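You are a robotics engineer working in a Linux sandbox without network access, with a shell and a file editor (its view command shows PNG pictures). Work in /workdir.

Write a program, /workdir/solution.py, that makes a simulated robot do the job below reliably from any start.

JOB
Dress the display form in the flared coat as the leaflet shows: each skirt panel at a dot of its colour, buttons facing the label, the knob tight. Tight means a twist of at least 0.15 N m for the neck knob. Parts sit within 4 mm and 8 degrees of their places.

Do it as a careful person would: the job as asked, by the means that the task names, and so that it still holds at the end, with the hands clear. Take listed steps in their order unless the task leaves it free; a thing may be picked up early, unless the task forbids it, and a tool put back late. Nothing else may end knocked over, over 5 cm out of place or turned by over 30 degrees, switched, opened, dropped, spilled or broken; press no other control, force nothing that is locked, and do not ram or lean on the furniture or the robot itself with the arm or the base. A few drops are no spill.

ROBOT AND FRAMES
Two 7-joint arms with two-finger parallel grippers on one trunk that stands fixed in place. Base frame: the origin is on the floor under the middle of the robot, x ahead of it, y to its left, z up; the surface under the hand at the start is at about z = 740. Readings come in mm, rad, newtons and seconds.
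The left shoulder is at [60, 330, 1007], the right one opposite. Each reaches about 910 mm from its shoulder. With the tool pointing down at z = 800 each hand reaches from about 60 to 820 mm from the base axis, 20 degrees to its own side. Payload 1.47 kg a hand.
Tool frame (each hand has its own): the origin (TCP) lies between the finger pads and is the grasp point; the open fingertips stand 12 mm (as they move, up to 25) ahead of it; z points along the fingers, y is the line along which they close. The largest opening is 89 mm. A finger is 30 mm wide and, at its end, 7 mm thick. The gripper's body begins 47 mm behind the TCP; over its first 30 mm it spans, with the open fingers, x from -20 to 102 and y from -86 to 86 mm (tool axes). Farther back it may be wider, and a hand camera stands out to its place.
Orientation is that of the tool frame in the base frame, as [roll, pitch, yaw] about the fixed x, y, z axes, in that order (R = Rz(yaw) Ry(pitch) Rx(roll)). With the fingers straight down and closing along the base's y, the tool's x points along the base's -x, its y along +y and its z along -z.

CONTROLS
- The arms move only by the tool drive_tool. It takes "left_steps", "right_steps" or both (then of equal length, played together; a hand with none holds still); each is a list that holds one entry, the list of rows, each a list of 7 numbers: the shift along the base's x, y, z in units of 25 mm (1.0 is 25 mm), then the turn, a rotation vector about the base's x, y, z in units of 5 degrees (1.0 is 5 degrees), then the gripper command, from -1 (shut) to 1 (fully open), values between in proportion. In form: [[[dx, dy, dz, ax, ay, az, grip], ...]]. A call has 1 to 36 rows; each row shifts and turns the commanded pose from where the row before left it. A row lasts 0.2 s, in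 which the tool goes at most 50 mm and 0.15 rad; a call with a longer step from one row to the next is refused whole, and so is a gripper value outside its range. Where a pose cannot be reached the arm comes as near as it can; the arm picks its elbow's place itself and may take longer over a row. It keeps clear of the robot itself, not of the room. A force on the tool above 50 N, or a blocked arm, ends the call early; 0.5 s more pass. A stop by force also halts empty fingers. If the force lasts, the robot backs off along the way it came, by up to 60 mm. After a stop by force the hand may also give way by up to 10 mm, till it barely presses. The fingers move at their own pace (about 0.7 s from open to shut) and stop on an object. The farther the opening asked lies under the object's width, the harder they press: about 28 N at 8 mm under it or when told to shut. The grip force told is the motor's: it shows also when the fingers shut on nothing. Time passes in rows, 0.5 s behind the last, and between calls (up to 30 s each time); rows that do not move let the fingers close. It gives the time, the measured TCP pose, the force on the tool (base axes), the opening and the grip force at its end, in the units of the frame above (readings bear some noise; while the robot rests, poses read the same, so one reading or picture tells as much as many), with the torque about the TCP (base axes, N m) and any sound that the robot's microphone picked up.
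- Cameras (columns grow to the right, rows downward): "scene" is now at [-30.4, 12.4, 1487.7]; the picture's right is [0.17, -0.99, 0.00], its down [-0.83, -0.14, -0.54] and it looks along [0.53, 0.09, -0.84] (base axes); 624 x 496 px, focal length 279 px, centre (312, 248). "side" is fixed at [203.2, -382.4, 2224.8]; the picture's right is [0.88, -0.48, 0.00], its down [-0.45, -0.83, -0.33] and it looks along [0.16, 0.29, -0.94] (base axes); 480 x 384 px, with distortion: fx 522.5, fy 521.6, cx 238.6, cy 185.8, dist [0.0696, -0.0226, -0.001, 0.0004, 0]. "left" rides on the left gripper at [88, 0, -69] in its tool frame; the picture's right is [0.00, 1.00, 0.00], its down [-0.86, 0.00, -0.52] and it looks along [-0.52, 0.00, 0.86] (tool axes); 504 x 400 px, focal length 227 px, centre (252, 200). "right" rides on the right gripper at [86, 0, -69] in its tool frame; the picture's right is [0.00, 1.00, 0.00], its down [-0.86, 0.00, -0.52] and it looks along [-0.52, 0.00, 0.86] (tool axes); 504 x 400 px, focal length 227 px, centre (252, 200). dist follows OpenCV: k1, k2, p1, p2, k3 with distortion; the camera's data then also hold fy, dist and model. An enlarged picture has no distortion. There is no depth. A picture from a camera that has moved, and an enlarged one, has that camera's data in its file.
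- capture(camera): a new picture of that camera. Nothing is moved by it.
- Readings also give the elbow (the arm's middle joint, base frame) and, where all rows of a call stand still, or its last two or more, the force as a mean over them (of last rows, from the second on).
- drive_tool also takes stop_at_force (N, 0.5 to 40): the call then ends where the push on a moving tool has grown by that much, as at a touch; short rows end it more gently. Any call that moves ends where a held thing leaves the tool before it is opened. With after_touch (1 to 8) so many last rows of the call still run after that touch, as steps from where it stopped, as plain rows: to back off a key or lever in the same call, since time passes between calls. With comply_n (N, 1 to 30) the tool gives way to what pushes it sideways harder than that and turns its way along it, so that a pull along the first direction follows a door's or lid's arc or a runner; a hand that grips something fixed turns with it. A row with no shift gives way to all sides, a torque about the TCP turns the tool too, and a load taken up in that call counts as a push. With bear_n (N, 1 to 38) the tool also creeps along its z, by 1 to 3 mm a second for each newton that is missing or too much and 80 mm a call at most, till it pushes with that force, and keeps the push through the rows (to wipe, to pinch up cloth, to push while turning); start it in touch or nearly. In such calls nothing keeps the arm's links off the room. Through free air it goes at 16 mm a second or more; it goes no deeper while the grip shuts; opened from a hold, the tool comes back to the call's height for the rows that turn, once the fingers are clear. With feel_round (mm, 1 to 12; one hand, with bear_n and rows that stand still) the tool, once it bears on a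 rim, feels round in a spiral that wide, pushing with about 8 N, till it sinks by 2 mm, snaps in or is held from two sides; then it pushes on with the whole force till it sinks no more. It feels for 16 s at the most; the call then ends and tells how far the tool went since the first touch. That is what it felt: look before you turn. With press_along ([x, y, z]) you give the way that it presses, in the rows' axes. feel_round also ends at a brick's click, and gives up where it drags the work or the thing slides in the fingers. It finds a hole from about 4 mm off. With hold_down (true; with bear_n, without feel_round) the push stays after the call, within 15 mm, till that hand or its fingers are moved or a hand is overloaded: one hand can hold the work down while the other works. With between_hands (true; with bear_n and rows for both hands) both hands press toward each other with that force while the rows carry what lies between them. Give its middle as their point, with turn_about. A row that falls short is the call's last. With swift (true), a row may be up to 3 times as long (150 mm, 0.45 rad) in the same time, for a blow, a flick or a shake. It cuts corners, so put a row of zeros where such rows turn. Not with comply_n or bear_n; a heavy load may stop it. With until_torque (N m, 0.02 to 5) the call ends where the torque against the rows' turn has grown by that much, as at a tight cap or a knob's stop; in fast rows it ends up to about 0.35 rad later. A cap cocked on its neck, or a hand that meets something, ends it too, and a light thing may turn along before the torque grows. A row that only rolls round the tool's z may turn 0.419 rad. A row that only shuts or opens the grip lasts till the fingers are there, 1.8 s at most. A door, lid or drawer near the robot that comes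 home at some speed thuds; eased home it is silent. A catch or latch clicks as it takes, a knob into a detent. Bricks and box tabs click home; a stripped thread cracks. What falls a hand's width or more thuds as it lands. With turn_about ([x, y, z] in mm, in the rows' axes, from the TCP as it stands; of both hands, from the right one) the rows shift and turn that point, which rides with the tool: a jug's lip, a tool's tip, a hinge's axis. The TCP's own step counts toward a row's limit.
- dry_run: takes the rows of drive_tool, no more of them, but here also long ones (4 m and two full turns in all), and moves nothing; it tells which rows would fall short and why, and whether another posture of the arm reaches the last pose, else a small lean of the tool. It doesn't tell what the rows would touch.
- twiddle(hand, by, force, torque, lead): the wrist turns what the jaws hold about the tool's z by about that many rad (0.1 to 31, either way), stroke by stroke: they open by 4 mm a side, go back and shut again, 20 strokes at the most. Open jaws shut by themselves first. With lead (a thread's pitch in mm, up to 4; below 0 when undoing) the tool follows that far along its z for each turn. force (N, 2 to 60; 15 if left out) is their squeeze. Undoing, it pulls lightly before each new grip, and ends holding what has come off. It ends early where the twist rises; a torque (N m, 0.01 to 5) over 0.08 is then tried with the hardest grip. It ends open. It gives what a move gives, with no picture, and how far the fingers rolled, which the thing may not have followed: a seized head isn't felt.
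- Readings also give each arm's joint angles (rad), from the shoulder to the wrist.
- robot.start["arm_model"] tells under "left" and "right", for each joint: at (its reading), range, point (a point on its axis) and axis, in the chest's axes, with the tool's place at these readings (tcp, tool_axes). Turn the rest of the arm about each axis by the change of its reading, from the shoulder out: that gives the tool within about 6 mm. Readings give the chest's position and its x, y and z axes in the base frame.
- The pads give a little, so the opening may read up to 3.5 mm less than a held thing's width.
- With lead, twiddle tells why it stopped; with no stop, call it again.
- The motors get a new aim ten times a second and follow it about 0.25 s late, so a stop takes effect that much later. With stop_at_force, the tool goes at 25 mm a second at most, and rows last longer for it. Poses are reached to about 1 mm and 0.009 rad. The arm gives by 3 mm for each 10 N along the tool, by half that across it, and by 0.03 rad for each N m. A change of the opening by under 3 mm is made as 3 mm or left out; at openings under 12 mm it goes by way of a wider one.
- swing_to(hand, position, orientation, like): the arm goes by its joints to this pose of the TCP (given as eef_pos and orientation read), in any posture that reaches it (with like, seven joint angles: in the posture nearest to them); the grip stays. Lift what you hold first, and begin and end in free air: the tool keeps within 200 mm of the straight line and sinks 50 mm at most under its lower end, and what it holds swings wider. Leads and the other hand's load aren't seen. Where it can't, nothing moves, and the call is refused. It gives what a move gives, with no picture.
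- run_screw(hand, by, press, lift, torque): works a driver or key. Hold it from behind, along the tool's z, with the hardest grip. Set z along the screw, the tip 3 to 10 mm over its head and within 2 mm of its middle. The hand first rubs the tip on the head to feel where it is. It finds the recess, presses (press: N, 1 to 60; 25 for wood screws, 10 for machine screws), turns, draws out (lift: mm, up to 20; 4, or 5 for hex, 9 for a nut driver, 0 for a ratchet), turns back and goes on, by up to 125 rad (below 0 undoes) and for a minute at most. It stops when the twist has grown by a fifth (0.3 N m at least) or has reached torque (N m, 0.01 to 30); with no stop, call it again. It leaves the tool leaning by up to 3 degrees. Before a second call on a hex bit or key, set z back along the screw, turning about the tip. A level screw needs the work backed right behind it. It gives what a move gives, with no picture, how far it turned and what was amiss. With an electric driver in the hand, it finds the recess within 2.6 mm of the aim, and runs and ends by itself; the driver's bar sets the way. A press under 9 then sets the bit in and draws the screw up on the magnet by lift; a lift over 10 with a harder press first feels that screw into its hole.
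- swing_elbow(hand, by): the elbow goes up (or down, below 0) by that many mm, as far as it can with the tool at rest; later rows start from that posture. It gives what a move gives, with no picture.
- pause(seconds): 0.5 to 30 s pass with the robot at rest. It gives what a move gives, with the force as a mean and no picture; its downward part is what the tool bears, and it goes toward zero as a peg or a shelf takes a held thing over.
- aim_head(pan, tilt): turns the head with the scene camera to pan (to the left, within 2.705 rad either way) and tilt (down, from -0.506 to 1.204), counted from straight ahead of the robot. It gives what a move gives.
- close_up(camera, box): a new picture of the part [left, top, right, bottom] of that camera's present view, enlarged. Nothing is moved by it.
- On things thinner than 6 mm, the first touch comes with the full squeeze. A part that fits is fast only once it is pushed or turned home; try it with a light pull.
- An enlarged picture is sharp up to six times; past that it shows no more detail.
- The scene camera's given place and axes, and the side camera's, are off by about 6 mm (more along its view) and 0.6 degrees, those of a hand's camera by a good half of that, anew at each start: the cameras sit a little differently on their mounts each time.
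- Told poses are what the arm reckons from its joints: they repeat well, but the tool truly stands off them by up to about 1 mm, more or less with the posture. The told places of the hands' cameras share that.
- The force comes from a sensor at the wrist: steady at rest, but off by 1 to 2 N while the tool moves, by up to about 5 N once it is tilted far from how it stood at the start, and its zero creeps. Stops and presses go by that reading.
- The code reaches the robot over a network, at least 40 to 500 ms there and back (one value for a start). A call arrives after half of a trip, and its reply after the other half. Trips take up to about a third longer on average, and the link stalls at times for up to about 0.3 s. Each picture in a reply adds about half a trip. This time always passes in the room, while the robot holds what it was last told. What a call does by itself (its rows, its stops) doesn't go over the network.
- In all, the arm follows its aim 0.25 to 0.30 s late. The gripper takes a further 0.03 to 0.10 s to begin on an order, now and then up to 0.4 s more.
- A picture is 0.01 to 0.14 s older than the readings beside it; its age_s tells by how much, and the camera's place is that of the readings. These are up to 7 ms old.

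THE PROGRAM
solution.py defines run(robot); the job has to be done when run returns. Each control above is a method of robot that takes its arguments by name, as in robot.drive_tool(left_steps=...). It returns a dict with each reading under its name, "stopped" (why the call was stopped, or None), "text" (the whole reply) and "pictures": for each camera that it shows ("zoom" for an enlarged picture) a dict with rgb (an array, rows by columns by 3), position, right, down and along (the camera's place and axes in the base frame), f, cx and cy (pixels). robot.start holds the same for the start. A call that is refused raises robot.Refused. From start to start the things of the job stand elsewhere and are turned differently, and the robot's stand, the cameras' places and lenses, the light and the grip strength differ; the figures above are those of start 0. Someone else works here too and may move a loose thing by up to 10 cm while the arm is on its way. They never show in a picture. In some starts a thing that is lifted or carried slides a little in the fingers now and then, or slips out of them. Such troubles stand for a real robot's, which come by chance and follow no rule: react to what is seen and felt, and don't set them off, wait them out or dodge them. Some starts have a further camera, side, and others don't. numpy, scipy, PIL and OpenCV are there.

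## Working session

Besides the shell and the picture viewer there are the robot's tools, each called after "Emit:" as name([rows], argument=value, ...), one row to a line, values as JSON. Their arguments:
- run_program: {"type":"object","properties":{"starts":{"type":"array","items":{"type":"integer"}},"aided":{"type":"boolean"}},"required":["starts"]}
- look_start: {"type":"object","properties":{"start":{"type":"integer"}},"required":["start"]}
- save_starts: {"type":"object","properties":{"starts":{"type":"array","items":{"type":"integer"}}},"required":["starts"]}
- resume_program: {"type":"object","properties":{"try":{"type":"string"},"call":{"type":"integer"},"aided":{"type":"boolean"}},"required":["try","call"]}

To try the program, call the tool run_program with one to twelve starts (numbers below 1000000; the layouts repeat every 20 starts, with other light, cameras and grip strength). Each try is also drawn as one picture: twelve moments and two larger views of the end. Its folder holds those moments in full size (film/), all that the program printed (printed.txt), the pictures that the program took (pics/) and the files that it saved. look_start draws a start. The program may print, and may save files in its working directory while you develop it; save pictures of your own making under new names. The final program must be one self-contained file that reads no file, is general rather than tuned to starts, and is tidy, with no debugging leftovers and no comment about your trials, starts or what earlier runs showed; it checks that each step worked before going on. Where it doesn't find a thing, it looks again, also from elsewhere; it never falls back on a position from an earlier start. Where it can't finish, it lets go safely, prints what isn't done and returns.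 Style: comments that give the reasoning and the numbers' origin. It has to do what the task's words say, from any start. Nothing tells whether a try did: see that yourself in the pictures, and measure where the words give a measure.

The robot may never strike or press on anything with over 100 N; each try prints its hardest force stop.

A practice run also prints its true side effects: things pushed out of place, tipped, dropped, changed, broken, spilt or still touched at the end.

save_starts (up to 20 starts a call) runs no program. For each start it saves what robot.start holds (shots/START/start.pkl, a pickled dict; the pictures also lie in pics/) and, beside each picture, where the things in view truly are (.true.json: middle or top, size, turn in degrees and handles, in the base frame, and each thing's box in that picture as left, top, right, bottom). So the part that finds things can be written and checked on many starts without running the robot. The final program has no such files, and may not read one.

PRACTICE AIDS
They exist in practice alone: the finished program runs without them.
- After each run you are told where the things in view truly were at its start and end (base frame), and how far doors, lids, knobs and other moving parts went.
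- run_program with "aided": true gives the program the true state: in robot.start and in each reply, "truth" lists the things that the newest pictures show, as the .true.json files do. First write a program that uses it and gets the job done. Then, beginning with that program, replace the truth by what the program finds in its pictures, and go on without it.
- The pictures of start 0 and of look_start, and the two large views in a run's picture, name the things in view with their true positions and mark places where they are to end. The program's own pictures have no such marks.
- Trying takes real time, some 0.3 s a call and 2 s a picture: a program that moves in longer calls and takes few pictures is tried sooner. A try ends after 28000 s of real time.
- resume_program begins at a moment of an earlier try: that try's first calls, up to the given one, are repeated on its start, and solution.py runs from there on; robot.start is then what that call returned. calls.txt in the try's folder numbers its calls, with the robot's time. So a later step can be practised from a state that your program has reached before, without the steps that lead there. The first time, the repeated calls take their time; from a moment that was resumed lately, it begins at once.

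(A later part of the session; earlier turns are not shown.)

```bash
cd /workdir; cat src/g_job.py
```

```text
# ---------------------------------------------------------------------------------------------
# Handling
# ---------------------------------------------------------------------------------------------

# A place in the coat: the pose T in the axes of the thing that bears it.
Seat = namedtuple("Seat", "base T")

# The way out of a seat, in its axes: first to just above the pin, post or slot, then to free air.
WAYS = {**dict.fromkeys(PANELS.values(), ((0, 0, 12), (22, 0, 32))), BELT: ((0, 0, 132), (0, 0, 155)),
        BODICE: ((0, 0, 120), (0, 0, 142)), SLEEVE: ((0, 0, 24), (25, 0, 44)), COLLAR: ((0, 0, 21), (0, 0, 58)),
        DISC: ((0, 0, 20), (0, 0, 45)), KNOB: ((0, 0, 12), (0, 0, 30))}
# A panel is offered with its hem 5 mm out, so that the tab lands first and the hem then swings in.
OFFERS = dict.fromkeys(PANELS.values(), turn(Y, -2.5 * DEG))
NUDGED = (0.7, 0.7, 0.4, 0.001, 0.001, 0.004)   # the form from one picture to the next
# Pins and slots catch within about 1.5 mm. If the aim by sight has missed, the next ones lie round it.
AIMS = ((0, 0), (1.2, 0), (-1.2, 0), (0, 1.2), (0, -1.2))
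FORM_WEIGHT = 13.5  # N, as the wrist feels it
GIVE = 0.5          # mm that the outstretched arm gives for each N
PITCH = 1.0         # of the stud's thread
TIGHT = 0.24        # N m: the 0.15 asked for, with room for the sensor's error; the form's weight holds more


class Astray(Failed):
    """A thing is not where it was thought to be."""

    def __init__(self, thing):
        super().__init__(f"the {thing.kind.name} has gone astray")
        self.thing = thing


def in_hand(kind):
    """How far a thing may slide and pivot between the pads. The belt is seen face on, where its tilt
    hardly shows, so one fit may change that only a little."""
    return np.array((2.0, 0.8, 2.0) + ((0.015,) * 3 if kind is BELT else (0.04, 0.1, 0.04)))


def misfit(kind, T, goal):
    """How far a thing at T is from the goal: mm at its origin or its middle, and the angle."""
    d = inv(goal) @ T
    points = np.array([np.zeros(3), kind.middle])
    angle = np.arccos(np.clip(d[2, 2], -1, 1)) if kind.period == 0 else np.linalg.norm(rotvec(d))
    return np.linalg.norm(apply(d, points) - points, axis=1).max(), angle


class Dresser:
    def __init__(self, robot):
        self.rig = Rig(robot)
        self.world = World(self.rig)
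        self.grip, self.missed = None, []       # the grip in use, and those that have failed

    # --- looking

    def views(self, arm, points, margin=15.0):
        """Pictures of these points from the hand's camera and, unless the arm hides them, the head's."""
        w = self.world
        eye = w.scene_camera.T[:3, 3]
        free = w.blockers()[-1].shape.hides(points, eye).mean() < 0.7
        return [w.photo(camera, points, margin) for camera in ([arm, None] if free else [arm])]

    def refit(self, thing, views, sigma, frame, guesses=(), good=0.8):
        """Fits a thing where it should be, and if that is poor, from other guesses (poses in frame's axes)."""
        links = [k for view in views for k in view.links] + (thing.carrier.links if thing.carrier else [])

        def restore(T, poses):
            for link, link_pose in zip(links, poses):
                link.T = link_pose
            thing.put(T, thing.carrier)

        start, first, best = thing.T, [k.T for k in links], (-1,)
        for guess in (None, np.eye(4), *guesses):
            restore(start if guess is None else frame @ guess @ inv(frame) @ start, first)
            thing.loosen(sigma, frame)
            if guess is not None:
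                slide(views[0], thing, thing.own[0], 10)
                thing.own[0].prior = thing.own[0].T
                for view in views[1:]:
                    slide(view, thing, view.links[0], 6)
            best = max(best, (self.world.merit(thing, views, 3), thing.T, [k.T for k in links]), key=lambda b: b[0])
            if best[0] > good:
                break
        restore(*best[1:])
        if thing.kind is BODICE:        # only the colour of the placket tells its front from its back
            front = sum(self.world.colour_share(thing, view) for view in views)
            thing.put(best[1] @ turn(Z, np.pi), thing.carrier)
            if sum(self.world.colour_share(thing, view) for view in views) < front + 0.08:
                thing.put(best[1], thing.carrier)
        return best[0]

    def check_hold(self, arm, thing, views=None):
        """Makes sure that the hand still holds the thing and, given pictures, measures how."""
        if arm.width < arm.order + 3:
            raise Astray(thing)
        if views:
            pivots = [turn(Y, a * DEG) for a in (10, -10, 20, -20, 32, -32, 45, -45)]
            if self.refit(thing, views, in_hand(thing.kind), arm.tool @ shift(z=20), pivots) < 0.5:
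                raise Failed(f"the {thing.kind.name} is not to be made out in the hand")
            self.note_load(arm, thing)

    @staticmethod
    def note_load(arm, thing):
        points = apply(inv(arm.tool) @ thing.T, thing.kind.hull)
        arm.load = np.column_stack([points, np.full(len(points), 2.0)])

    def measure_coat(self, views, *also, but=None):
        """Fits the form with all that is on it, together with these things, which the caller has loosened.
        What the cameras' places are off by then drops out of the one's pose relative to the other."""
        form = self.world.form
        coat = [t for t in self.world.things if t.rides(form) and t not in (*also, but)]
        start = form.T
        for doubt in (2.5, 8, 25):
            form.put(level(form.T))
            form.loosen(np.multiply(NUDGED, np.array([doubt / 2.5] * 2 + [1, 1, 1, doubt / 2.5]) ** 1.5), form.T)
            if doubt > 10:
                slide(views[-1], form, form.own[0], doubt)
            pairs = [(view, t) for t in coat + list(also) for view in views]
            shares, counts = np.array(fit(pairs, min(doubt, 6))[:len(views) * len(coat)]).T
            if shares @ counts > 0.6 * counts.sum() > 20:
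                return
        form.put(start)
        raise Astray(form)

    # --- where things are taken and left

    @staticmethod
    def targets(kind, seats):
        stops = []
        for seat in seats:
            for T in variants(kind, seat.T):
                offer = OFFERS.get(kind, np.eye(4))
                way = [seat.base.T @ T @ shift(*p) @ offer for p in WAYS[kind]]
                stops.append(Stop(seat.base.T @ T @ offer, way, None, Seat(seat.base, T)))
        return stops

    @staticmethod
    def sources(thing):
        stops = []
        for T in variants(thing.kind, thing.T):
            if thing.seat is None:
                way = [shift(z=45) @ T]
            else:
                seat = thing.seat.base.T @ thing.seat.T
                way = [pose(apply(seat, p), T[:3, :3]) for p in WAYS[thing.kind]]
            stops.append(Stop(T, way, thing))
        return stops

    # --- the moves

    def reach(self, station):
        """Goes to a thing, looks once more, and brings the open fingers round it. Tells whether they are."""
        w, arm, grip, stop = self.world, station.arm, station.grip, station.stop
        thing = stop.thing
        thing.put(stop.T, thing.carrier)
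        w.park(arm.other)
        arm.grip(grip.opening)
        arm.swing(station.q_back, w.obstacles())
        views = self.views(arm, thing.corners)
        level = thing.seat is None and w.beyond_mat(thing.middle) < -thing.kind.radius
        if thing is w.form:
            self.measure_coat(views)
        elif self.refit(thing, views, RESTING if level else TIPPED, pose(thing.middle)) < 0.6:
            raise Astray(thing)
        if max(misfit(thing.kind, thing.T, stop.T) / np.array([4, 4 * DEG])) > 1:
            return False
        if thing.kind.period == 0:
            thing.put(pose(thing.T[:3, 3], axes(thing.T[:3, 2], stop.T[:3, 0])), thing.carrier)
        tool = thing.T @ grip.T
        if arm.move(tool @ shift(z=-15), stop_at_force=6) and not arm.move(tool, speed=10, stop_at_force=3):
            arm.move(arm.tool @ shift(z=-0.7))
        if gap(arm.tool, tool)[0] < 3:
            return True
        self.missed.append(id(grip.T))
        arm.move(tool @ station.back)
        return False

    def clasp(self, station):
        """Goes to a thing and grips it. Tells whether it holds it."""
        arm, grip, thing = station.arm, station.grip, station.stop.thing
        if not self.reach(station):
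            return False
        if not -4 < arm.grip(grip.width - 9) - grip.width < 1.5 + 0.1 * grip.width:
            self.missed.append(id(grip.T))
            self.release(station, thing, thing.carrier)
            return False
        self.grip, thing.seat, thing.rested = grip, None, thing.T
        thing.put(arm.tool @ inv(grip.T), arm)
        self.note_load(arm, thing)
        return True

    def lift(self, station):
        arm, stop = station.arm, station.stop
        way = [T @ inv(stop.T) @ arm.tool for T in stop.way]
        arm.move(way[0], speed=25, stop_at_force=20)
        self.check_hold(arm, stop.thing)
        if way[1:]:
            arm.move(*way[1:], speed=70)

    @staticmethod
    def release(station, thing, carrier=None):
        arm = station.arm
        thing.put(thing.T, carrier)
        arm.load = np.zeros((0, 4))
        arm.grip(station.grip.opening)
        arm.move(arm.aim @ station.back, speed=50)

    def sight(self, arm, thing, seat):
        """Measures the held thing and its seat in the same pictures. Gives the tool's pose in the thing's axes."""
        goal = seat.base.T @ seat.T
        self.check_hold(arm, thing)
        views = self.views(arm, np.vstack([thing.corners, apply(goal @ inv(thing.T), thing.corners)]), 25)
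        self.check_hold(arm, thing, views)
        if seat.base is not self.world.form:
            seat.base.loosen(SETTLED)
        self.measure_coat(views, thing.loosen(in_hand(thing.kind) / 2, arm.tool @ shift(z=20)))
        return inv(thing.T) @ arm.tool

    def insert(self, station, thing):
        """Lines a held thing up over its seat by sight and lowers it. Tells whether it is home."""
        arm, seat, kind = station.arm, station.stop.tag, thing.kind
        offer, ((_, _, hover), outside) = OFFERS.get(kind, np.eye(4)), WAYS[kind]

        def at(*offset):
            return seat.base.T @ seat.T @ shift(*offset) @ offer

        hold = self.sight(arm, thing, seat)
        if max(gap(hold, station.grip.T) / np.array([6, 8 * DEG])) > 1:
            return False
        for aim in AIMS:
            for speed in (50, 15, 15, 15):
                if not arm.move(at(*aim, hover) @ hold, speed=speed, stop_at_force=5):
                    arm.move(at(*outside) @ hold, speed=25, stop_at_force=12)
                    raise Astray(self.world.form)       # nothing should be in the way so far out
                hold = self.sight(arm, thing, seat)
                miss = inv(at(*aim, hover)) @ thing.T
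                if np.linalg.norm(miss[:2, 3]) < 1.0 and misfit(kind, miss, np.eye(4))[1] < 1.2 * DEG:
                    break
            # Slowly till it has entered; the stop at a touch comes 0.25 s late.
            entered = max(0.7, hover - 35)
            if arm.move(at(*aim, hover) @ hold, at(*aim, entered) @ hold, speed=6, stop_at_force=3) and entered > 1:
                if arm.move(at(*aim, 8) @ hold, speed=20, stop_at_force=5):
                    arm.move(at(*aim, 0.7) @ hold, speed=6, stop_at_force=3)
            hold = self.sight(arm, thing, seat)
            height = (inv(at()) @ thing.T)[2, 3]
            if 2.5 < height < hover - 9:        # it has entered, and only rubs
                arm.move(shift(z=0.7 - height) @ arm.tool, speed=12, stop_at_force=9)
                hold = self.sight(arm, thing, seat)
            # It drops the last bit when the fingers open, but the knob stays on the start of its thread.
            home = at(0, 0, np.clip(height, 0, 4 if kind is KNOB else 2))
            if max(misfit(kind, thing.T, home) / np.array([3, 6 * DEG])) < 1:
                return True
            arm.move(shift(z=at(0, 0, hover)[2, 3] - thing.T[2, 3]) @ arm.tool, speed=25, stop_at_force=12)
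            hold = self.sight(arm, thing, seat)
        arm.move(at(*outside) @ hold, speed=50, stop_at_force=8)
        return False

    def lay_down(self, station, thing):
        arm, stop = station.arm, station.stop
        arm.swing(station.q_out, self.world.obstacles())
        self.check_hold(arm, thing, self.views(arm, thing.corners))
        hold = inv(thing.T) @ arm.tool
        if max(gap(hold, station.grip.T) / np.array([6, 8 * DEG])) < 1:
            arm.move(shift(z=6) @ stop.T @ hold, stop_at_force=6)
            arm.move(shift(z=-2) @ stop.T @ hold, speed=8, stop_at_force=3)
            self.check_hold(arm, thing)
            self.release(station, thing)
            if thing.kind.lying(stop.T)[2, :3] @ stop.T[2, :3] < 0.99:     # it was let go to tip over
                raise Astray(thing)

    def screw(self, station, knob):
        """Turns the knob, which is between the fingers, down the stud. It is tight once the wrist has
        felt the twist rise with the knob on the disc; higher up, that means that it has caught askew."""
        arm, form, tight = station.arm, self.world.form, False
        knob.put(knob.T, form)
        for _ in range(8):
            start = arm.tool[2, 3]
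            stopped = self.rig.call("twiddle", hand=arm.name, by=31, lead=PITCH, torque=TIGHT)["stopped"]
            arm.aim, arm.order, arm.load = arm.tool, arm.width, np.zeros((0, 4))
            knob.put(shift(z=arm.tool[2, 3] - start) @ knob.T, form)
            self.inspect(arm, knob)
            height = (inv(form.T @ knob.seat.T) @ knob.T)[2, 3]
            if stopped and "twist" in stopped:
                tight = height < 2
                if tight:
                    break
                self.rig.call("twiddle", hand=arm.name, by=-2 * np.pi, lead=-PITCH, force=40)
                arm.aim, arm.order = arm.tool, arm.width
                arm.grip(station.grip.opening)
            centred = pose(apply(knob.T, (0, 0, station.grip.T[2, 3])), axes(-Z, arm.tool[:3, 0]))
            arm.move(centred, speed=10, stop_at_force=5)
        self.release(station, knob, form)
        knob.sits = self.inspect(arm, knob) and tight

    def off_seat(self, thing, views):
        """Measures a thing on the form. Gives the share that it uses of the 4 mm and 8 degrees allowed."""
        self.measure_coat(views, but=thing)
        seat, start = thing.seat.base.T @ thing.seat.T, thing.T
        # A free fit can slide along the line of sight, onto the edges beside the thing's own. It counts
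        # only where it explains the pictures better than a fit that stays near the seat.
        thing.put(seat, thing.carrier)
        merit, near = self.world.merit(thing.loosen((0.7, 0.012), seat), views, 1.2), thing.T
        thing.put(start, thing.carrier)
        free = self.refit(thing, views, (1.5, 0.03), start, [inv(start) @ seat], good=1)
        if max(merit, free) < 0.5:
            raise Astray(thing)
        if merit > free - 0.03:
            thing.put(near, thing.carrier)
        thing.loosen(SETTLED, thing.T)
        return max(misfit(thing.kind, thing.T, thing.seat.base.T @ thing.seat.T) / np.array([4, 8 * DEG]))

    def inspect(self, arm, thing):
        return self.off_seat(thing, self.views(arm, thing.corners, 25)) < 0.75

    def review(self, kinds):
        """Looks at the coat from both sides and from the front, since the hand may have pushed one part
        while it set the next. A part that no picture shows well keeps its last measure."""
        w, views = self.world, []
        things = [t for t in w.things if t.kind in kinds and t.sits]
        corners = np.vstack([t.corners for t in things])
        for arm in w.arms:
            w.park(arm.other)
            directions = [heading(arm.side * a * DEG, e * DEG) for a in (90, 110, 135, 160) for e in (55, 40)]
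            if w.vantage(arm, corners.mean(0), 280, directions):
                views.append(w.photo(arm, corners, 20))
        w.park(w.arms[-1])
        views.append(w.photo(None, corners, 20))
        self.measure_coat(views)
        for thing in things:
            good = [view for view in views if len(view.outline(thing)[0]) > 30]
            thing.sits = not good or self.off_seat(thing, good) < 0.9

    def haul(self, station):
        """Takes the form along its way, hanging by its post just clear of the mat. The pads can barely
        hold its weight. Where it has slid down the hand rises again before the next step, for if it
        drags, the post wrenches the jaws open."""
        arm, form, way = station.arm, station.stop.thing, station.stop.way
        unloaded, width, ground, risen = arm.reading("contact_force")[2], arm.width, form.T[2, 3], 0
        for A, B in zip(way[:1] + way, way):
            lacking = FORM_WEIGHT - (unloaded - arm.reading("contact_force")[2])
            rise = GIVE * lacking + 1.5 if lacking > 1.5 else 0
            if risen + rise > 28 or abs(arm.width - width) > 1.5:
                break
            risen += rise
            arm.move(shift(z=rise) @ B @ inv(A) @ arm.tool, speed=70, trim=True)
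        arm.move(shift(z=-risen) @ arm.tool, speed=8, trim=True, stop_at_force=FORM_WEIGHT - 2)
        self.release(station, form)
        form.put(shift(z=ground - form.T[2, 3]) @ form.T)

    def move_form(self, angle, position):
        """Turns the form by the angle and brings it to the position, in as many strokes as the wrist needs."""
        w, form = self.world, self.world.form
        for _ in range(8):
            start, planner = form.T, Planner(w, FORM)
            step = (position - start[:3, 3]) * [1, 1, 0]
            if abs(angle) < 3 * DEG and np.linalg.norm(step) < 4:
                return
            for share in (1, 0.67, 0.5, 0.34, 0.2):
                count = int(share * max(abs(angle) / (20 * DEG), np.linalg.norm(step) / 20)) + 2
                way = [pose(t * step + 6 * Z) @ start @ turn(Z, t * angle) for t in np.linspace(0, share, count)]
                stops, obstacles = [Stop(start, way, form)], w.obstacles(but=form)
                stations = [s for arm in w.arms for grip in self.grips(FORM) for s in planner.stations(arm, grip, stops)
                            if arm.follow(s.q_out, [way[-1] @ grip.T @ s.back], obstacles, Arm.REST) is not None]
                if stations:
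                    break
            else:
                raise Failed("the form's post is out of reach")
            station = min(stations, key=lambda s: s.cost + s.grip.cost)
            if self.clasp(station):
                self.haul(station)
            w.find_form_again(0)
            angle -= share * angle / 2 + wrap(yaw_of(form.T) - yaw_of(start) - share * angle / 2)
        raise Failed("the form cannot be turned")
```

```bash
cd /workdir; cat src/h_job.py
```

```text
# ---------------------------------------------------------------------------------------------
# The job
# ---------------------------------------------------------------------------------------------

KIT = {PANELS[RED]: 5, PANELS[PALE]: 5, BELT: 1, BODICE: 1, SLEEVE: 2, COLLAR: 1, DISC: 1, KNOB: 1}
# The leaflet's order. The coat is looked over after each stage, while its parts can still be set right.
STAGES = [(PANELS[RED],), tuple(PANELS.values()), (BELT, BODICE, SLEEVE), (SLEEVE, COLLAR, DISC, KNOB)]
HANDY = 6.0         # a plan that costs more is weighed against turning the form or laying the thing elsewhere


def pin_seat(form, face):
    return Seat(form, turn(Z, face * FACE) @ shift(19.5, 0, WAIST))


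class Job(Dresser):
    def __init__(self, robot):
        super().__init__(robot)
        self.home = None        # where the form is to stand
        self.offers = 0         # how often what is in the hand may still be offered to its seat

    def grips(self, kind):
        """A grip that has failed is tried less readily."""
        return [grip._replace(cost=grip.cost + 1.5 * self.missed.count(id(grip.T))) for grip in GRIPS[kind]]

    def seats(self, kind):
        """Each part lies on the one before: 2 mm of tabs, 12 of belt, the bodice's 82.8 to the shoulders
        and 99.8 to the top of the neck, 8.9 of disc."""
        w = self.world
        if kind in PANELS.values():
            return [pin_seat(w.form, face) for face in w.faces[kind.main]]
        if kind is SLEEVE:
            return [Seat(w.of(BODICE)[0], turn(Z, side * np.pi / 2) @ shift(30, 0, 82.8)) for side in (1, -1)]
        if kind is COLLAR:
            return [Seat(w.of(BODICE)[0], shift(z=82.8))]
        return [Seat(w.form, shift(z=WAIST + {BELT: 2, BODICE: 14, DISC: 113.8, KNOB: 122.7}[kind]))]

    def free(self, kind):
        """The seats for this kind that nothing sits in yet."""
        taken = [t.seat.T[:3, 3] for t in self.world.of(kind) if t.sits]
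        return [seat for seat in self.seats(kind) if not any(np.allclose(seat.T[:3, 3], p) for p in taken)]

    def loose(self, kind):
        """Where each thing of this kind that is still to go on can be taken. One that hangs badly comes first."""
        things = [t for t in self.world.of(kind) if not t.sits]
        return [self.sources(t) for t in [t for t in things if t.seat] or things]

    def better_turn(self, kind, cost):
        """A turn of the form after which the next panel costs clearly less than now, or None. Of those,
        the one that brings most open faces within easy reach, and if it can, the label back to the front."""
        w, form = self.world, self.world.form
        start, things, costs, options = form.T, w.things, {}, []
        form.put(self.home)
        w.things = [t for t in things if t.carrier is not form]     # each face's cost, as if it were bare
        for panel in PANELS.values():
            planner, sources = Planner(w, panel), sum(self.loose(panel), [])
            faces = [self.targets(panel, [pin_seat(form, k)]) for k in range(10)]
            plans = [planner.transfer(sources or face, face, GRIPS[panel]) for face in faces]
            costs[panel] = [plan.cost if plan else 99 for plan in plans]
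        form.put(start)
        w.things = things
        for k in range(10):
            now, then = ([costs[panel][(round(yaw_of(seat.T) / FACE) + k) % 10] for seat in self.free(panel)]
                         for panel in (kind, PANELS[PALE]))
            angle = wrap(yaw_of(self.home) + k * FACE - yaw_of(start))
            if abs(angle) > FACE / 2 and min(now) + 2 < cost:
                options.append((np.minimum(now, 10).sum() + 0.3 * np.minimum(then, 10).sum() + 0.3 * abs(angle) + 4 * (k > 0), angle))
        return min(options)[1] if options else None

    def free_spots(self, kind):
        """Spots on the mat that are as clear of everything as can be had, and near the arms."""
        w, chosen = self.world, []
        x, y = w.mat_half - kind.radius - 10
        spots = np.array([apply(w.mat, (u, v, 0)) for u in np.linspace(-x, x, 9) for v in np.linspace(-y, y, 25)])
        others = [t.distance for t in w.things if not any(map(t.rides, w.arms))]
        room = clearance(np.column_stack([spots + 12 * Z, np.full(len(spots), kind.radius)])[:, None], others)
        cost = np.hypot(spots[:, 0] - 430, 0.5 * (np.abs(spots[:, 1]) - 120)) + 6 * np.clip(40 - room, 0, None)
        for p in spots[np.argsort(cost)]:
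            if len(chosen) < 4 and all(np.linalg.norm(p - c) > 110 for c in chosen):
                chosen.append(p)
        return chosen

    def places(self, thing):
        """Places to lay a thing down: the way up that it came in the kit, tilted so that it tips into that
        way, or else as it is. Each has a cost, which holds if no way is known from there to the seat."""
        kind, obstacles = thing.kind, self.world.obstacles(but=thing)[2:]
        rests, spots = [(kind.rests[0], 14)], self.free_spots(kind)
        if kind.lying(thing.T) is not kind.rests[0]:
            rests += [(T, 2 + i) for i, T in enumerate(kind.tips)] + [(kind.lying(thing.T), 25)]
        for rest, cost in rests:
            for p in spots:
                poses = [pose(p) @ turn(Z, a * DEG) @ rest for a in range(0, 360, 45)]
                hull = np.column_stack([kind.hull, np.zeros(len(kind.hull))])
                around = [Stop(U, [shift(z=45) @ U]) for U in poses if clearance(placed(hull, U), obstacles) > 10]
                for stops in [around] if kind.period == 0 else [[stop] for stop in around]:
                    yield stops, cost

    def relay(self, planner, thing, targets, first_leg):
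        """The cheapest first leg to a place from which the thing can go to its seat, with the cost of both."""
        best = None
        for count, (stops, cost) in enumerate(self.places(thing)):
            if first := first_leg(stops):
                second = planner.transfer(stops, targets, GRIPS[thing.kind])
                cost = first.cost + 2 + (second.cost if second else cost)
                best = first._replace(cost=cost) if best is None or cost < best.cost else best
            if best and best.cost < HANDY + count / 8:
                break
        return best

    def fetch(self, kind):
        """Takes up the next thing. The one that is hardest to bring goes first, while it has most choice."""
        planner, grips = Planner(self.world, kind), self.grips(kind)
        targets, loose = self.targets(kind, self.free(kind)), self.loose(kind)
        plans = [planner.transfer(sources, targets, grips) for sources in loose]
        if kind is SLEEVE and len(loose) == 2:      # each must leave the other a shoulder that it can get to
            plans = min(([planner.transfer(sources, [target], grips) for sources, target in zip(loose, order)]
                         for order in (targets, targets[::-1])), key=lambda pair: sum(p.cost if p else 50 for p in pair))
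        plans = [plan for plan in plans if plan]
        plan = max((p for p in plans if p.cost < HANDY), key=lambda p: p.cost, default=None)
        if plan is None:
            plan = min(plans, key=lambda p: p.cost, default=None)
            cost = plan.cost if plan else 50
            if kind in PANELS.values() and (angle := self.better_turn(kind, cost)) is not None:
                return self.move_form(angle, self.home[:3, 3])
            other = self.relay(planner, loose[0][0].thing, targets, lambda stops: planner.transfer(loose[0], stops, grips))
            plan = other if other and other.cost < cost else plan
        if plan is None:
            raise Astray(loose[0][0].thing)     # it may not lie as it seemed to
        self.offers = 2 if plan.leave.stop.tag else 0
        thing = plan.take.stop.thing
        if kind is KNOB and thing.seat:
            if self.reach(plan.take):
                self.screw(plan.take, thing)
        elif self.clasp(plan.take):
            self.lift(plan.take)

    def deliver(self, thing):
        """Puts a held thing on the form or, if it cannot go there as it is held, lays it down."""
        w, arm, kind, planner = self.world, thing.carrier, thing.kind, Planner(self.world, thing.kind)
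        self.check_hold(arm, thing)
        self.check_hold(arm, thing, self.views(arm, thing.corners))
        # A way that was just within reach for the grip as planned serves for a grip very like it.
        held, targets = self.grip._replace(T=inv(thing.T) @ arm.tool), self.targets(kind, self.free(kind))
        grips = [held, self.grip] if max(gap(held.T, self.grip.T) / np.array([4, 6 * DEG])) < 1 else [held]

        def delivery(stops):
            return next(filter(None, (planner.delivery(arm, grip, stops) for grip in grips)), None)

        station = self.offers and delivery(targets)
        if not station:
            station = self.relay(planner, thing, targets, delivery)
            if station is None:
                raise Failed(f"there is no place to lay down the {kind.name}")
            return self.lay_down(station, thing)
        self.offers -= 1
        seat, slipped = station.stop.tag, False
        arm.swing(station.q_out, w.obstacles())
        try:
            if not self.insert(station, thing):
                return self.missed.append(id(self.grip.T))
        except Astray as trouble:
            if trouble.thing is not thing:
                raise
            slipped = True      # perhaps into its seat: the look that follows tells
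            thing.put(seat.base.T @ seat.T, arm)
        thing.seat = seat
        if kind is KNOB and not slipped:
            self.screw(station, thing)
        else:
            self.release(station, thing, w.form)
            thing.sits = self.inspect(arm, thing) and kind is not KNOB

    # --- when something has gone wrong

    def held(self):
        return next((t for t in self.world.things if t.carrier in self.world.arms), None)

    def back_off(self, arm):
        """Draws a hand that is close to something back along its fingers."""
        if arm.room(arm.q[None], self.world.obstacles())[0] < 15:
            arm.move(arm.tool @ shift(z=-50), speed=40, stop_at_force=10)

    def set_aside(self, thing):
        """Lowers what the hand holds onto a free spot till it touches, however it hangs, and lets go."""
        w, arm, kind = self.world, thing.carrier, thing.kind
        obstacles, options = w.obstacles(), []
        for spot in self.free_spots(kind):
            for yaw in range(0, 360, 45):
                low = pose(spot + (tip(arm.width) + 2) * Z, axes(-Z, heading(yaw * DEG)))
                if clearance(placed(hand_balls(OPEN), shift(z=5) @ low), obstacles) > 0:
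                    high = shift(z=2 * kind.radius + 15) @ low
                    options += [(cost, q, low) for q, cost in arm.best_postures(high, obstacles, arm.q)
                                if arm.follow(q, [low], obstacles, arm.other.q) is not None]
        if not options:
            raise Failed(f"there is no room to put down the {kind.name}")
        _, q, low = min(options, key=lambda o: o[0])
        arm.swing(q, obstacles)
        arm.move(low, speed=15, stop_at_force=2.5)
        thing.put(thing.T)
        arm.load = np.zeros((0, 4))
        arm.grip(arm.width + 25)
        arm.move(shift(z=2 * kind.radius) @ arm.tool, speed=50)

    def find_again(self, thing):
        """Someone has moved a thing, or it has slipped from the hand, perhaps back to where it came from."""
        w, last = self.world, thing.T
        for arm in w.arms:
            if thing.carrier is arm:
                arm.load, last = np.zeros((0, 4)), thing.rested
                arm.grip(self.grip.opening)
                thing.put(thing.T)
        if thing is not w.form:
            w.things.remove(thing)
        for arm in w.arms:
            self.back_off(arm)
        if thing is w.form:
            w.find_form_again(100)
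        elif found := w.look_at(thing.kind, last):
            w.things.append(found)
        elif w.search([thing.kind], thing.middle):
            raise Failed(f"the {thing.kind.name} is not to be found again")

    def persist(self, step, done, tries):
        """Repeats a step till it is done, and makes good what goes wrong on the way."""
        failures = 0
        for _ in range(tries):
            try:
                if done():
                    return
                step()
            except Astray as trouble:
                print(f"Looking again: {trouble}.")
                self.find_again(trouble.thing)
            except Failed as trouble:
                print(f"Trying again: {trouble}.")
                failures += 1
                for arm in self.world.arms:
                    self.back_off(arm)
                if failures % 2 == 0 and (thing := self.held()):
                    self.set_aside(thing)
                    self.find_again(thing)
        if not done():
            raise Failed("it does not come right")

    # --- the whole

    def fill(self, kind):
        self.persist(lambda: self.deliver(self.held()) if self.held() else self.fetch(kind),
                     lambda: not self.free(kind), 12 + 5 * KIT[kind])

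    def working_place(self):
        """The knob is turned with the fingers straight down, and so an arm reaches 640 mm from its shoulder.
        A form that stands farther off is brought nearer, if it can be, by less than 5 cm."""
        w, start = self.world, self.world.form.T
        rim = np.column_stack([ring(100, -8), np.zeros(32)])
        others = [t.distance for t in w.things if t is not w.form]

        def cost(step):
            reach = min(np.linalg.norm((start[:3, 3] + step - arm.shoulder)[:2]) for arm in w.arms)
            room, way = clearance(placed(rim, pose(step) @ start), others), np.linalg.norm(step)
            return (max(0, reach - 605) + 20 * max(0, reach - 636) + 0.5 * way + 20 * (way > 0)
                    + 5 * max(0, way - 45) + 5 * max(0, 25 - room) + 1000 * (room < 3))

        return pose(min((d * heading(a * DEG) for d in range(0, 90, 3) for a in range(100, 261, 5)), key=cost)) @ start

    def work(self):
        w = self.world
        w.survey()
        self.home = self.working_place()
        for kinds in STAGES:
            if kinds[0] in (PANELS[RED], BELT):
                self.persist(lambda: self.move_form(wrap(yaw_of(self.home) - yaw_of(w.form.T)), self.home[:3, 3]),
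                             lambda: max(gap(w.form.T, self.home) / np.array([5, 3 * DEG])) < 1, 3)
            for _ in range(3):
                for kind in kinds:
                    self.fill(kind)
                try:
                    self.review(kinds)
                except Astray as trouble:
                    self.find_again(trouble.thing)
                if not any(map(self.free, kinds)):
                    break
            else:
                raise Failed("the parts do not stay in their places")

    def finish(self):
        """Puts down what is still held and takes the hands clear."""
        if thing := self.held():
            self.set_aside(thing)
        for arm in self.world.arms:
            self.back_off(arm)
            self.world.park(arm)


def run(robot):
    job = Job(robot)
    for part in (job.work, job.finish):
        try:
            part()
        except (Failed, robot.Refused) as trouble:
            print(f"Given up: {trouble}.")
    counts = {kind.name: count - sum(t.sits for t in job.world.of(kind)) for kind, count in KIT.items()}
    left = ", ".join(f"{count} x {name}" for name, count in counts.items() if count)
    print(f"Not done: {left}." if left else "The form is dressed and the knob is tight.")
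```

```bash
cd /workdir; cat src/d_arm.py
```

```text
# ---------------------------------------------------------------------------------------------
# The arms: kinematics, clearance and motion
# ---------------------------------------------------------------------------------------------

def block(T, half):
    """An obstacle, given as its distance from points: a box about the pose T."""
    back = inv(T)

    def distance(points):
        out = np.abs(apply(back, points)) - half
        return np.linalg.norm(np.maximum(out, 0), axis=-1) + np.minimum(out.max(-1), 0)
    return distance


def column(T, r0, r1, height):
    """An obstacle: a cone or cylinder that stands on the pose T."""
    back, slope = inv(T), height / np.hypot(height, r0 - r1)

    def distance(points):
        p = apply(back, points)
        side = (np.hypot(p[..., 0], p[..., 1]) - np.interp(p[..., 2], (0, height), (r0, r1))) * slope
        end = np.maximum(-p[..., 2], p[..., 2] - height)
        return np.hypot(np.maximum(side, 0), np.maximum(end, 0)) + np.minimum(np.maximum(side, end), 0)
    return distance


def clearance(balls, obstacles):
    """The least gap between balls (..., n, 4: centre and radius) and the obstacles."""
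    least = np.full(balls.shape[:-2], 500.0)
    for distance in obstacles:
        least = np.minimum(least, (distance(balls[..., :3]) - balls[..., 3]).min(-1))
    return least


def ball_gap(a, b):
    d = np.linalg.norm(a[..., :, None, :3] - b[..., None, :, :3], axis=-1)
    return (d - a[..., :, None, 3] - b[..., None, :, 3]).min((-1, -2))


def carried(balls, R, p):
    centres = np.einsum("...ij,nj->...ni", R, balls[:, :3]) + p[..., None, :]
    return np.concatenate([centres, np.broadcast_to(balls[:, 3:], centres.shape[:-1] + (1,))], -1)


def placed(balls, T):
    return carried(balls, T[..., :3, :3], T[..., :3, 3])


def about(axis, angle):
    """Rotations about the y (1) or the z (2) axis for an array of angles."""
    i, j = (axis + 1) % 3, (axis + 2) % 3
    R = np.zeros(np.shape(angle) + (3, 3))
    R[..., axis, axis] = 1
    R[..., i, i] = R[..., j, j] = np.cos(angle)
    R[..., j, i], R[..., i, j] = np.sin(angle), -np.sin(angle)
    return R


OPEN = 89.0


def tip(width):
    """How far the fingertips stand ahead of the TCP. They ride on 55 mm cranks, which gives the
    12 mm (open) to 25 mm of the robot's description."""
    return np.sqrt(55.0 ** 2 - (width / 2 - 9.0) ** 2) - 30.0


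def hand_balls(width):
    """Balls that cover the gripper and its camera, in the tool's axes, drawn from pictures of it.
    Those at the fingers are small, since the fingers work close to things."""
    end = tip(width)
    out, back = (np.interp(width, (0, 45, OPEN), v) for v in ((42, 60, 76), (44, 51, 66)))     # the knuckles
    balls = [(0, 0, -140, 44), (93, 0, -82, 25), (70, 0, -96, 14), (50, 0, -110, 16), (24, 0, -60, 15), (45, 0, -68, 18)]
    for s in (-1, 1):
        y = s * width / 2
        balls += [(0, s * 18, -112, 39), (0, s * 26, -86, 30), (0, s * 10, -66, 23), (0, s * 31, -66, 23),
                  (-43, s * 8, -90, 20), (-43, s * 8, -110, 20), (0, s * out, -back, 15),
                  (0, s * (24 + out / 2), -back - 11, 14), (0, y + s * 27, end - 62, 15), (0, y + s * 11, end - 49, 15)]
        balls += [(x, y + s * 9, end - d, 6.5) for x in (-4, 4) for d in (14, 24, 34)]
        balls += [(x, y + s * 3.8, end - d, 3.9) for x in (-11.8, -6, 0, 6, 11.8) for d in (3.8, 10, 18, 27, 37)]
    return np.array(balls, float)


class Arm:
    # The links at zero joint angles, as the arm model in robot.start gives them: shoulder to elbow,
    # elbow to wrist, wrist to TCP. The odd joints turn about z, the even ones about y.
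    UPPER, FORE, HAND = np.array([[52.5, 0, 293], [-77.5, 0, 342.5], [-76, 0, 247]])
    FLIP = np.diag([-1.0, -1, 1])
    # Either arm waits out to its side, pointing down, clear of the other's work and of the head's sight.
    REST = np.array([-1.25, -0.2, 0, 1.75, 0, 1.6, 0])
    # Balls that cover the right arm's links, drawn from pictures; the left arm is its mirror image.
    BALLS = [np.array(b, float) for b in (
        [(0, -30, 100, 80), (0, 0, 170, 62), (25, 0, 235, 60), (52, 0, 293, 62)],
        [(0, -75, 0, 58), (-45, -60, 50, 60), (-77, -20, 110, 58), (-77, 0, 170, 52)],
        [(0, -5, -140, 50), (0, -42, -100, 42), (0, -70, -50, 38), (0, -60, 0, 46)],
        [(0, -5, 0, 48), (0, 18, 0, 44), (-40, 0, 5, 46), (-76, 0, 0, 46), (-76, 0, 35, 46), (-76, 0, 70, 43)])]

    def __init__(self, rig, name):
        self.rig, self.name = rig, name
        model = rig.now["arm_model"][name]
        self.side = 1 if name == "left" else -1
        self.shoulder = np.add(rig.now["chest position"], model["point"][0])
        self.limits = np.array(model["range"]).T
        self.limits[1, 3] = 2.9         # folded farther, the forearm comes too near the arm's own base
        self.signs = np.where(np.arange(7) % 2, 1.0, np.sign(model["axis"][0][2]))
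        self.order = OPEN               # the opening last asked for
        self.load = np.zeros((0, 4))    # balls round what the hand holds, in the tool's axes
        self.aim = self.tool            # the pose last asked for
        self.barred = []                # postures that it has failed to reach
        self._links = [Link(np.eye(4))]
        # The camera's mount, as the first picture tells it, good to some mm and 0.4 degrees.
        self.mount = Link(inv(self.tool) @ camera_pose(rig.now["pictures"][name]), (4.0, 0.007))

    def reading(self, what):
        return np.array(self.rig.now[f"{self.name}_{what}"], float)

    @property
    def tool(self):
        return pose(self.reading("eef_pos"), Rotation.from_euler("xyz", self.reading("orientation")).as_matrix())

    @property
    def links(self):
        """The tool's pose for fits: it truly stands off the told one by about 0.5 mm and 0.1 degree."""
        if max(gap(self._links[0].prior, self.tool) * np.array([1, 200])) > 0.15:
            self._links = [Link(self.tool, (0.5, 0.0015))]
        return self._links

    @property
    def q(self):
        return self.reading("joint angles")

    @property
    def width(self):
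        return float(self.reading("width"))

    @property
    def other(self):
        return self.rig.arms["right" if self.name == "left" else "left"]

    # --- kinematics

    def frames(self, q):
        """For postures (..., 7): the axes after each joint, and elbow, wrist, TCP and tool axes."""
        q, R = np.asarray(q) * self.signs, [np.eye(3)]
        for j in range(7):
            R.append(R[-1] @ about(1 if j % 2 else 2, q[..., j]))
        elbow = self.shoulder + R[3] @ self.UPPER
        wrist = elbow + R[4] @ self.FORE
        return R, elbow, wrist, wrist + R[6] @ self.HAND, R[7] @ self.FLIP

    def tool_at(self, q):
        return pose(*self.frames(q)[3:])

    def postures(self, T, step=0.025):
        """All postures that reach T. The last joint is stepped through its range. That fixes the
        wrist, its distance gives the elbow's angle, and the forearm has to be square to joint 6."""
        q7 = np.arange(*self.limits[:, 6], step)
        R6 = T[:3, :3] @ self.FLIP @ about(2, -q7)
        wrist = T[:3, 3] - R6 @ self.HAND - self.shoulder
        a, b, d = np.linalg.norm(self.UPPER), np.linalg.norm(self.FORE), np.linalg.norm(wrist, axis=1)
        bend = (d * d - a * a - b * b) / (2 * a * b)
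        q7, R6, wrist, d, bend = (v[np.abs(bend) < 1] for v in (q7, R6, wrist, d, bend))
        q4 = np.arccos(bend) + np.arctan2(*self.UPPER[::2]) - np.arctan2(*self.FORE[::2])
        line = (about(1, -q4) @ self.UPPER + self.FORE) / d[:, None]
        u, axis6 = unit(wrist), R6[:, :, 1]
        part = np.sum(u * axis6, 1)
        across = unit(axis6 - part[:, None] * u)
        cos = -line[:, 2] * part / (line[:, 0] * np.sqrt(1.000001 - part ** 2))
        found = []
        for way in (1, -1):
            m = cos[:, None] * across + way * np.sqrt(np.clip(1 - cos * cos, 0, 1))[:, None] * np.cross(u, across)
            z4, x4 = line[:, 2:] * u + line[:, :1] * m, line[:, :1] * u - line[:, 2:] * m
            R4 = np.stack([x4, np.cross(z4, x4), z4], -1)
            R3, M = R4 @ about(1, -q4), np.swapaxes(R4, 1, 2) @ R6
            for s in (1, -1):
                q = self.signs * np.column_stack([
                    np.arctan2(s * R3[:, 1, 2], s * R3[:, 0, 2]), s * np.arccos(np.clip(R3[:, 2, 2], -1, 1)),
                    np.arctan2(s * R3[:, 2, 1], -s * R3[:, 2, 0]), q4, np.arctan2(-M[:, 0, 1], M[:, 1, 1]),
                    np.arctan2(-M[:, 2, 0], M[:, 2, 2]), q7])
                found.append(q[(np.abs(cos) <= 1) & (self.slack(q) > 0.06)])
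        return np.concatenate(found)

    def may_reach(self, T):
        """A quick first test: the wrist lies on a circle round the tool's axis, the arm spans 649 mm."""
        p = apply(inv(T), self.shoulder)
        return np.hypot(np.hypot(p[0], p[1]) + self.HAND[0], p[2] + self.HAND[2]) < 649

    def slack(self, q):
        return np.minimum(q - self.limits[0], self.limits[1] - q).min(-1)

    def link_balls(self, q):
        R, elbow, wrist, _, _ = self.frames(q)
        bases = (np.broadcast_to(self.shoulder, elbow.shape), elbow, wrist, wrist)
        return np.concatenate([carried(b * [1, -self.side, 1, 1], R[3 + i], bases[i])
                               for i, b in enumerate(self.BALLS)], -2)

    def balls(self):
        """The whole arm as it stands."""
        return np.vstack([self.link_balls(self.q), placed(hand_balls(self.width), self.tool)])

    def rough_balls(self, q):
        """The links and four balls for the hand: enough to keep the robot clear of itself."""
        hand = np.array([(0, 0, -110, 58), (88, 0, -69, 24), (0, 48, -35, 52), (0, -48, -35, 52)], float)
        _, _, _, p, R = self.frames(q)
        return np.concatenate([self.link_balls(q), carried(hand, R, p)], -2)

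    def room_for_links(self, q, obstacles, other):
        """The least gap between the links and the room, or within the robot, for postures (n, 7), with the
        other arm in the posture other. The robot's own guard keeps the two arms' balls 85 mm apart."""
        balls = self.rough_balls(q)
        trunk = [column(pose(self.shoulder - 300 * Z), 75, 90, 370)]
        mast = [column(shift(-45, 0, 700), 55, 55, 900), column(shift(-30, 0, 1400), 130, 130, 250)]
        return np.min([clearance(balls[:, :-4], obstacles), clearance(balls, mast), clearance(balls[:, 8:], trunk) - 25,
                       ball_gap(balls[:, -4:], balls[:, :11]), ball_gap(balls[:, 12:], balls[:, :3]),
                       ball_gap(balls, self.other.rough_balls(other)) - 85], 0)

    def best_postures(self, T, obstacles, near=None, other=None, count=1):
        """The most comfortable clear postures at T with their costs: far from the joints' limits and
        from singular postures, the elbow up, and not far from the posture near."""
        q = self.postures(T)
        for barred in self.barred:
            q = q[np.abs(q - barred).max(1) > 0.5]
        if not len(q):
            return []
        R, elbow, wrist, p, _ = self.frames(q)
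        cost = (12 * np.clip(0.35 - self.slack(q), 0, 1) + 5 * np.clip(0.85 - q[:, 3], 0, 1)
                + np.clip(1150 - elbow[:, 2], 0, 500) / 120 + np.clip(200 - self.side * elbow[:, 1], 0, 500) / 100)
        if near is not None:
            cost += 0.25 * np.abs(q - near).sum(1)
        order = np.argsort(cost)
        order = np.r_[order[:24:2], order[24::max(1, len(q) // 30)]]
        q, cost = q[order], cost[order]
        joints = np.stack([R[j + 1][order][:, :, 1 if j % 2 else 2] for j in range(7)], 1)
        pivots = np.stack([np.broadcast_to(self.shoulder, (len(q), 3))] * 3
                          + [elbow[order], wrist[order], wrist[order], p[order]], 1)
        jacobian = np.concatenate([np.cross(joints, T[:3, 3] - pivots) / 300, joints], -1)
        room = self.room_for_links(q, obstacles, self.other.q if other is None else other)
        cost += 25 * np.clip(0.15 - np.linalg.svd(jacobian, compute_uv=False)[:, -1], 0, 1)
        cost += np.clip(45 - room, 0, 45) / 15
        chosen = []
        for i in np.argsort(cost):
            if room[i] > 10 and all(np.abs(q[i] - c).max() > 0.7 for c, _ in chosen) and len(chosen) < count:
                chosen.append((q[i], cost[i]))
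        return chosen

    def follow(self, q, path, obstacles, other):
        """The posture in which straight moves from q through these poses end, or None if they can't."""
        for T in path:
            start = self.tool_at(q)
            distance, angle = gap(start, T)
            n = int(max(distance / 50, angle / 0.3)) + 1
            for i in range(1, n + 1):
                options = self.postures(between(start, T, i / n), 0.015)
                if not len(options):
                    return None
                moved = np.linalg.norm(options - q, axis=1)
                q = options[moved.argmin()]
                if moved.min() > 0.75 or self.room_for_links(q[None], obstacles, other)[0] < 6:
                    return None
        return q

    # --- motion

    def room(self, q, obstacles):
        """The least gap for the whole arm and its load. The robot guards against itself as well, so
        less room is asked for there."""
        _, _, _, p, R = self.frames(q)
        hand = carried(np.vstack([hand_balls(self.width), self.load]), R, p)
        return np.min([clearance(hand, obstacles), clearance(self.link_balls(q), obstacles),
                       self.room_for_links(q, [], self.other.q) + 15], 0)

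    def strays(self, *route):
        """How far the TCP leaves the box between the ends of a route of postures. What slips out of the
        hand should fall a short way, and onto the table, so this is kept small."""
        p = self.frames(np.vstack([np.linspace(a, b, 12) for a, b in zip(route, route[1:])]))[3]
        return np.linalg.norm(p - np.clip(p, np.minimum(p[0], p[-1]), np.maximum(p[0], p[-1])), axis=1).max()

    def route(self, goal, obstacles):
        """Postures that lead from here to the goal with 25 mm to spare (14 if need be), except near the
        ends, or None. Postures above the ends, and then some picked at random between them, are joined
        to those that can be reached from either end."""
        ends, rng = np.array([self.q, goal]), np.random.default_rng(0)
        margins, spare = self.room(ends, obstacles) - 3, 25

        def clear(a, b):
            q = np.linspace(a, b, int(np.abs(b - a) @ [700, 700, 500, 550, 300, 320, 110] / 22) + 3)
            needed = np.minimum((margins + 20 * np.abs(q[:, None] - ends).sum(2)).min(1), spare)
            return all(np.all(self.room(q[k::3], obstacles) >= needed[k::3]) for k in (1, 0, 2))

        trees, best, least = [[[end]] for end in ends], None, np.inf
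        if clear(*ends):
            best, least = list(ends), self.strays(*ends)
        above = [self.follow(end, [shift(z=rise) @ self.tool_at(end)], [], self.other.q) for rise in (60, 130, 220) for end in ends]
        anchors = [q for q in above if q is not None] + list(ends)
        for i in range(1000):
            if best and (not len(self.load) or least < 40 + i / 3):
                break
            spare = 25 if i < 200 else 14
            a, b = rng.choice(anchors, 2)
            via = a + rng.uniform(-0.1, 1.1) * (b - a) + rng.normal(size=7) * min(0.1 + i / 600, 1.0)
            if i % 200 < len(anchors) - 2:
                via = anchors[i % 200]
            elif i % 3 == 2:
                via = trees[i % 2][rng.integers(len(trees[i % 2]))][-1] + 0.3 * rng.normal(size=7)
            if self.slack(via) < 0.06 or via[3] < 0.6 or self.strays(ends[0], via, goal) > least or self.room(via[None], obstacles) < spare:
                continue
            halves = []
            for tree in trees:
                nearest = min(tree, key=lambda way: np.abs(way[-1] - via).sum())
                for way in tree[:1] + [nearest] * (nearest is not tree[0]):
                    if clear(way[-1], via):
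                        halves.append(way)
                        tree.append(way + [via])
                        break
            if len(halves) == 2 and self.strays(*(route := halves[0] + [via] + halves[1][::-1])) < least:
                best, least = route, self.strays(*route)
        return best and best[1:]

    def swing(self, goal, obstacles):
        """Goes to a posture along a clear route."""
        if np.abs(goal - self.q).max() < 0.01:
            return
        route = self.route(goal, obstacles)
        if route is None or not all(self._leg(q) for q in route):
            self.barred.append(goal)
            raise Failed(f"there is no clear way for the {self.name} arm")

    def _leg(self, q, halvings=5):
        """swing_to chooses its own way once the joints' straight way strays or sinks too far, so a leg
        is halved till it stays well inside those bounds, and also where swing_to refuses it."""
        start, T = self.q, self.tool_at(q)
        p = self.frames(np.linspace(start, q, 15))[3]
        strays = np.linalg.norm(p - np.linspace(p[0], p[-1], 15), axis=1).max()
        if strays < 110 and p[:, 2].min() > min(p[0, 2], p[-1, 2]) - 25:
            try:
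                reply = self.rig.call("swing_to", hand=self.name, position=T[:3, 3].tolist(), like=q.tolist(),
                                      orientation=Rotation.from_matrix(T[:3, :3]).as_euler("xyz").tolist())
                self.aim = self.tool if reply["stopped"] else T
                if reply["stopped"]:
                    raise Failed(f"the {self.name} arm's swing ended early: {reply['stopped']}")
                return np.abs(self.q - q).max() < 0.7
            except self.rig.robot.Refused:
                if np.abs(q - start).max() < 0.3 or not halvings:       # so short a leg is as good as straight
                    return self.move(T) and gap(self.tool, T)[0] < 6
        return halvings > 0 and self._leg((start + q) / 2, halvings - 1) and self._leg(q, halvings - 1)

    def drive(self, steps, **options):
        """Plays steps (shift in mm, rotation vector in rad) at the opening last asked for. Tells
        whether they ran to their end."""
        rows = [[*(s[:3] / 25), *(s[3:] / (5 * DEG)), 2 * self.order / OPEN - 1] for s in steps]
        for i in range(0, len(rows), 36):
            if self.rig.call("drive_tool", **{f"{self.name}_steps": [np.array(rows[i:i + 36]).tolist()]}, **options)["stopped"]:
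                self.aim = self.tool
                return False
        return True

    def move(self, *path, speed=100.0, trim=False, **options):
        """Straight moves through these poses at about so many mm a second. The robot adds each row to
        its last aim, not to where the tool is; trim makes up for what the tool has lagged behind."""
        here, steps = self.aim, []
        if trim or max(gap(here, self.tool) * np.array([1, 100])) > 2.5:
            here = self.tool
        for T in path:
            step = np.r_[T[:3, 3] - here[:3, 3], rotvec(T[:3, :3] @ here[:3, :3].T)]
            n = int(max(np.linalg.norm(step[:3]), 200 * np.linalg.norm(step[3:])) / (0.2 * speed)) + 1
            steps += [step / n] * n
            self.aim = pose(self.aim[:3, 3] + step[:3], spin(step[3:]) @ self.aim[:3, :3])
            here = T
        if max(gap(self.aim, here) * np.array([1, 100])) > 2.5:
            self.aim = here
        return self.drive(steps, **options)

    def grip(self, width):
        if width != self.order:
            self.order = float(np.clip(width, 0, OPEN))
            self.drive([np.zeros(6)])
        return self.width


def camera_pose(picture):
    return pose(picture["position"], axes(picture["along"], picture["right"]))


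class Rig:
    """The robot with its newest readings."""

    def __init__(self, robot):
        self.robot, self.now = robot, dict(robot.start)
        self.arms = {name: Arm(self, name) for name in HANDS}

    def call(self, control, **arguments):
        reply = getattr(self.robot, control)(**arguments)
        self.now.update(reply)
        return reply
```

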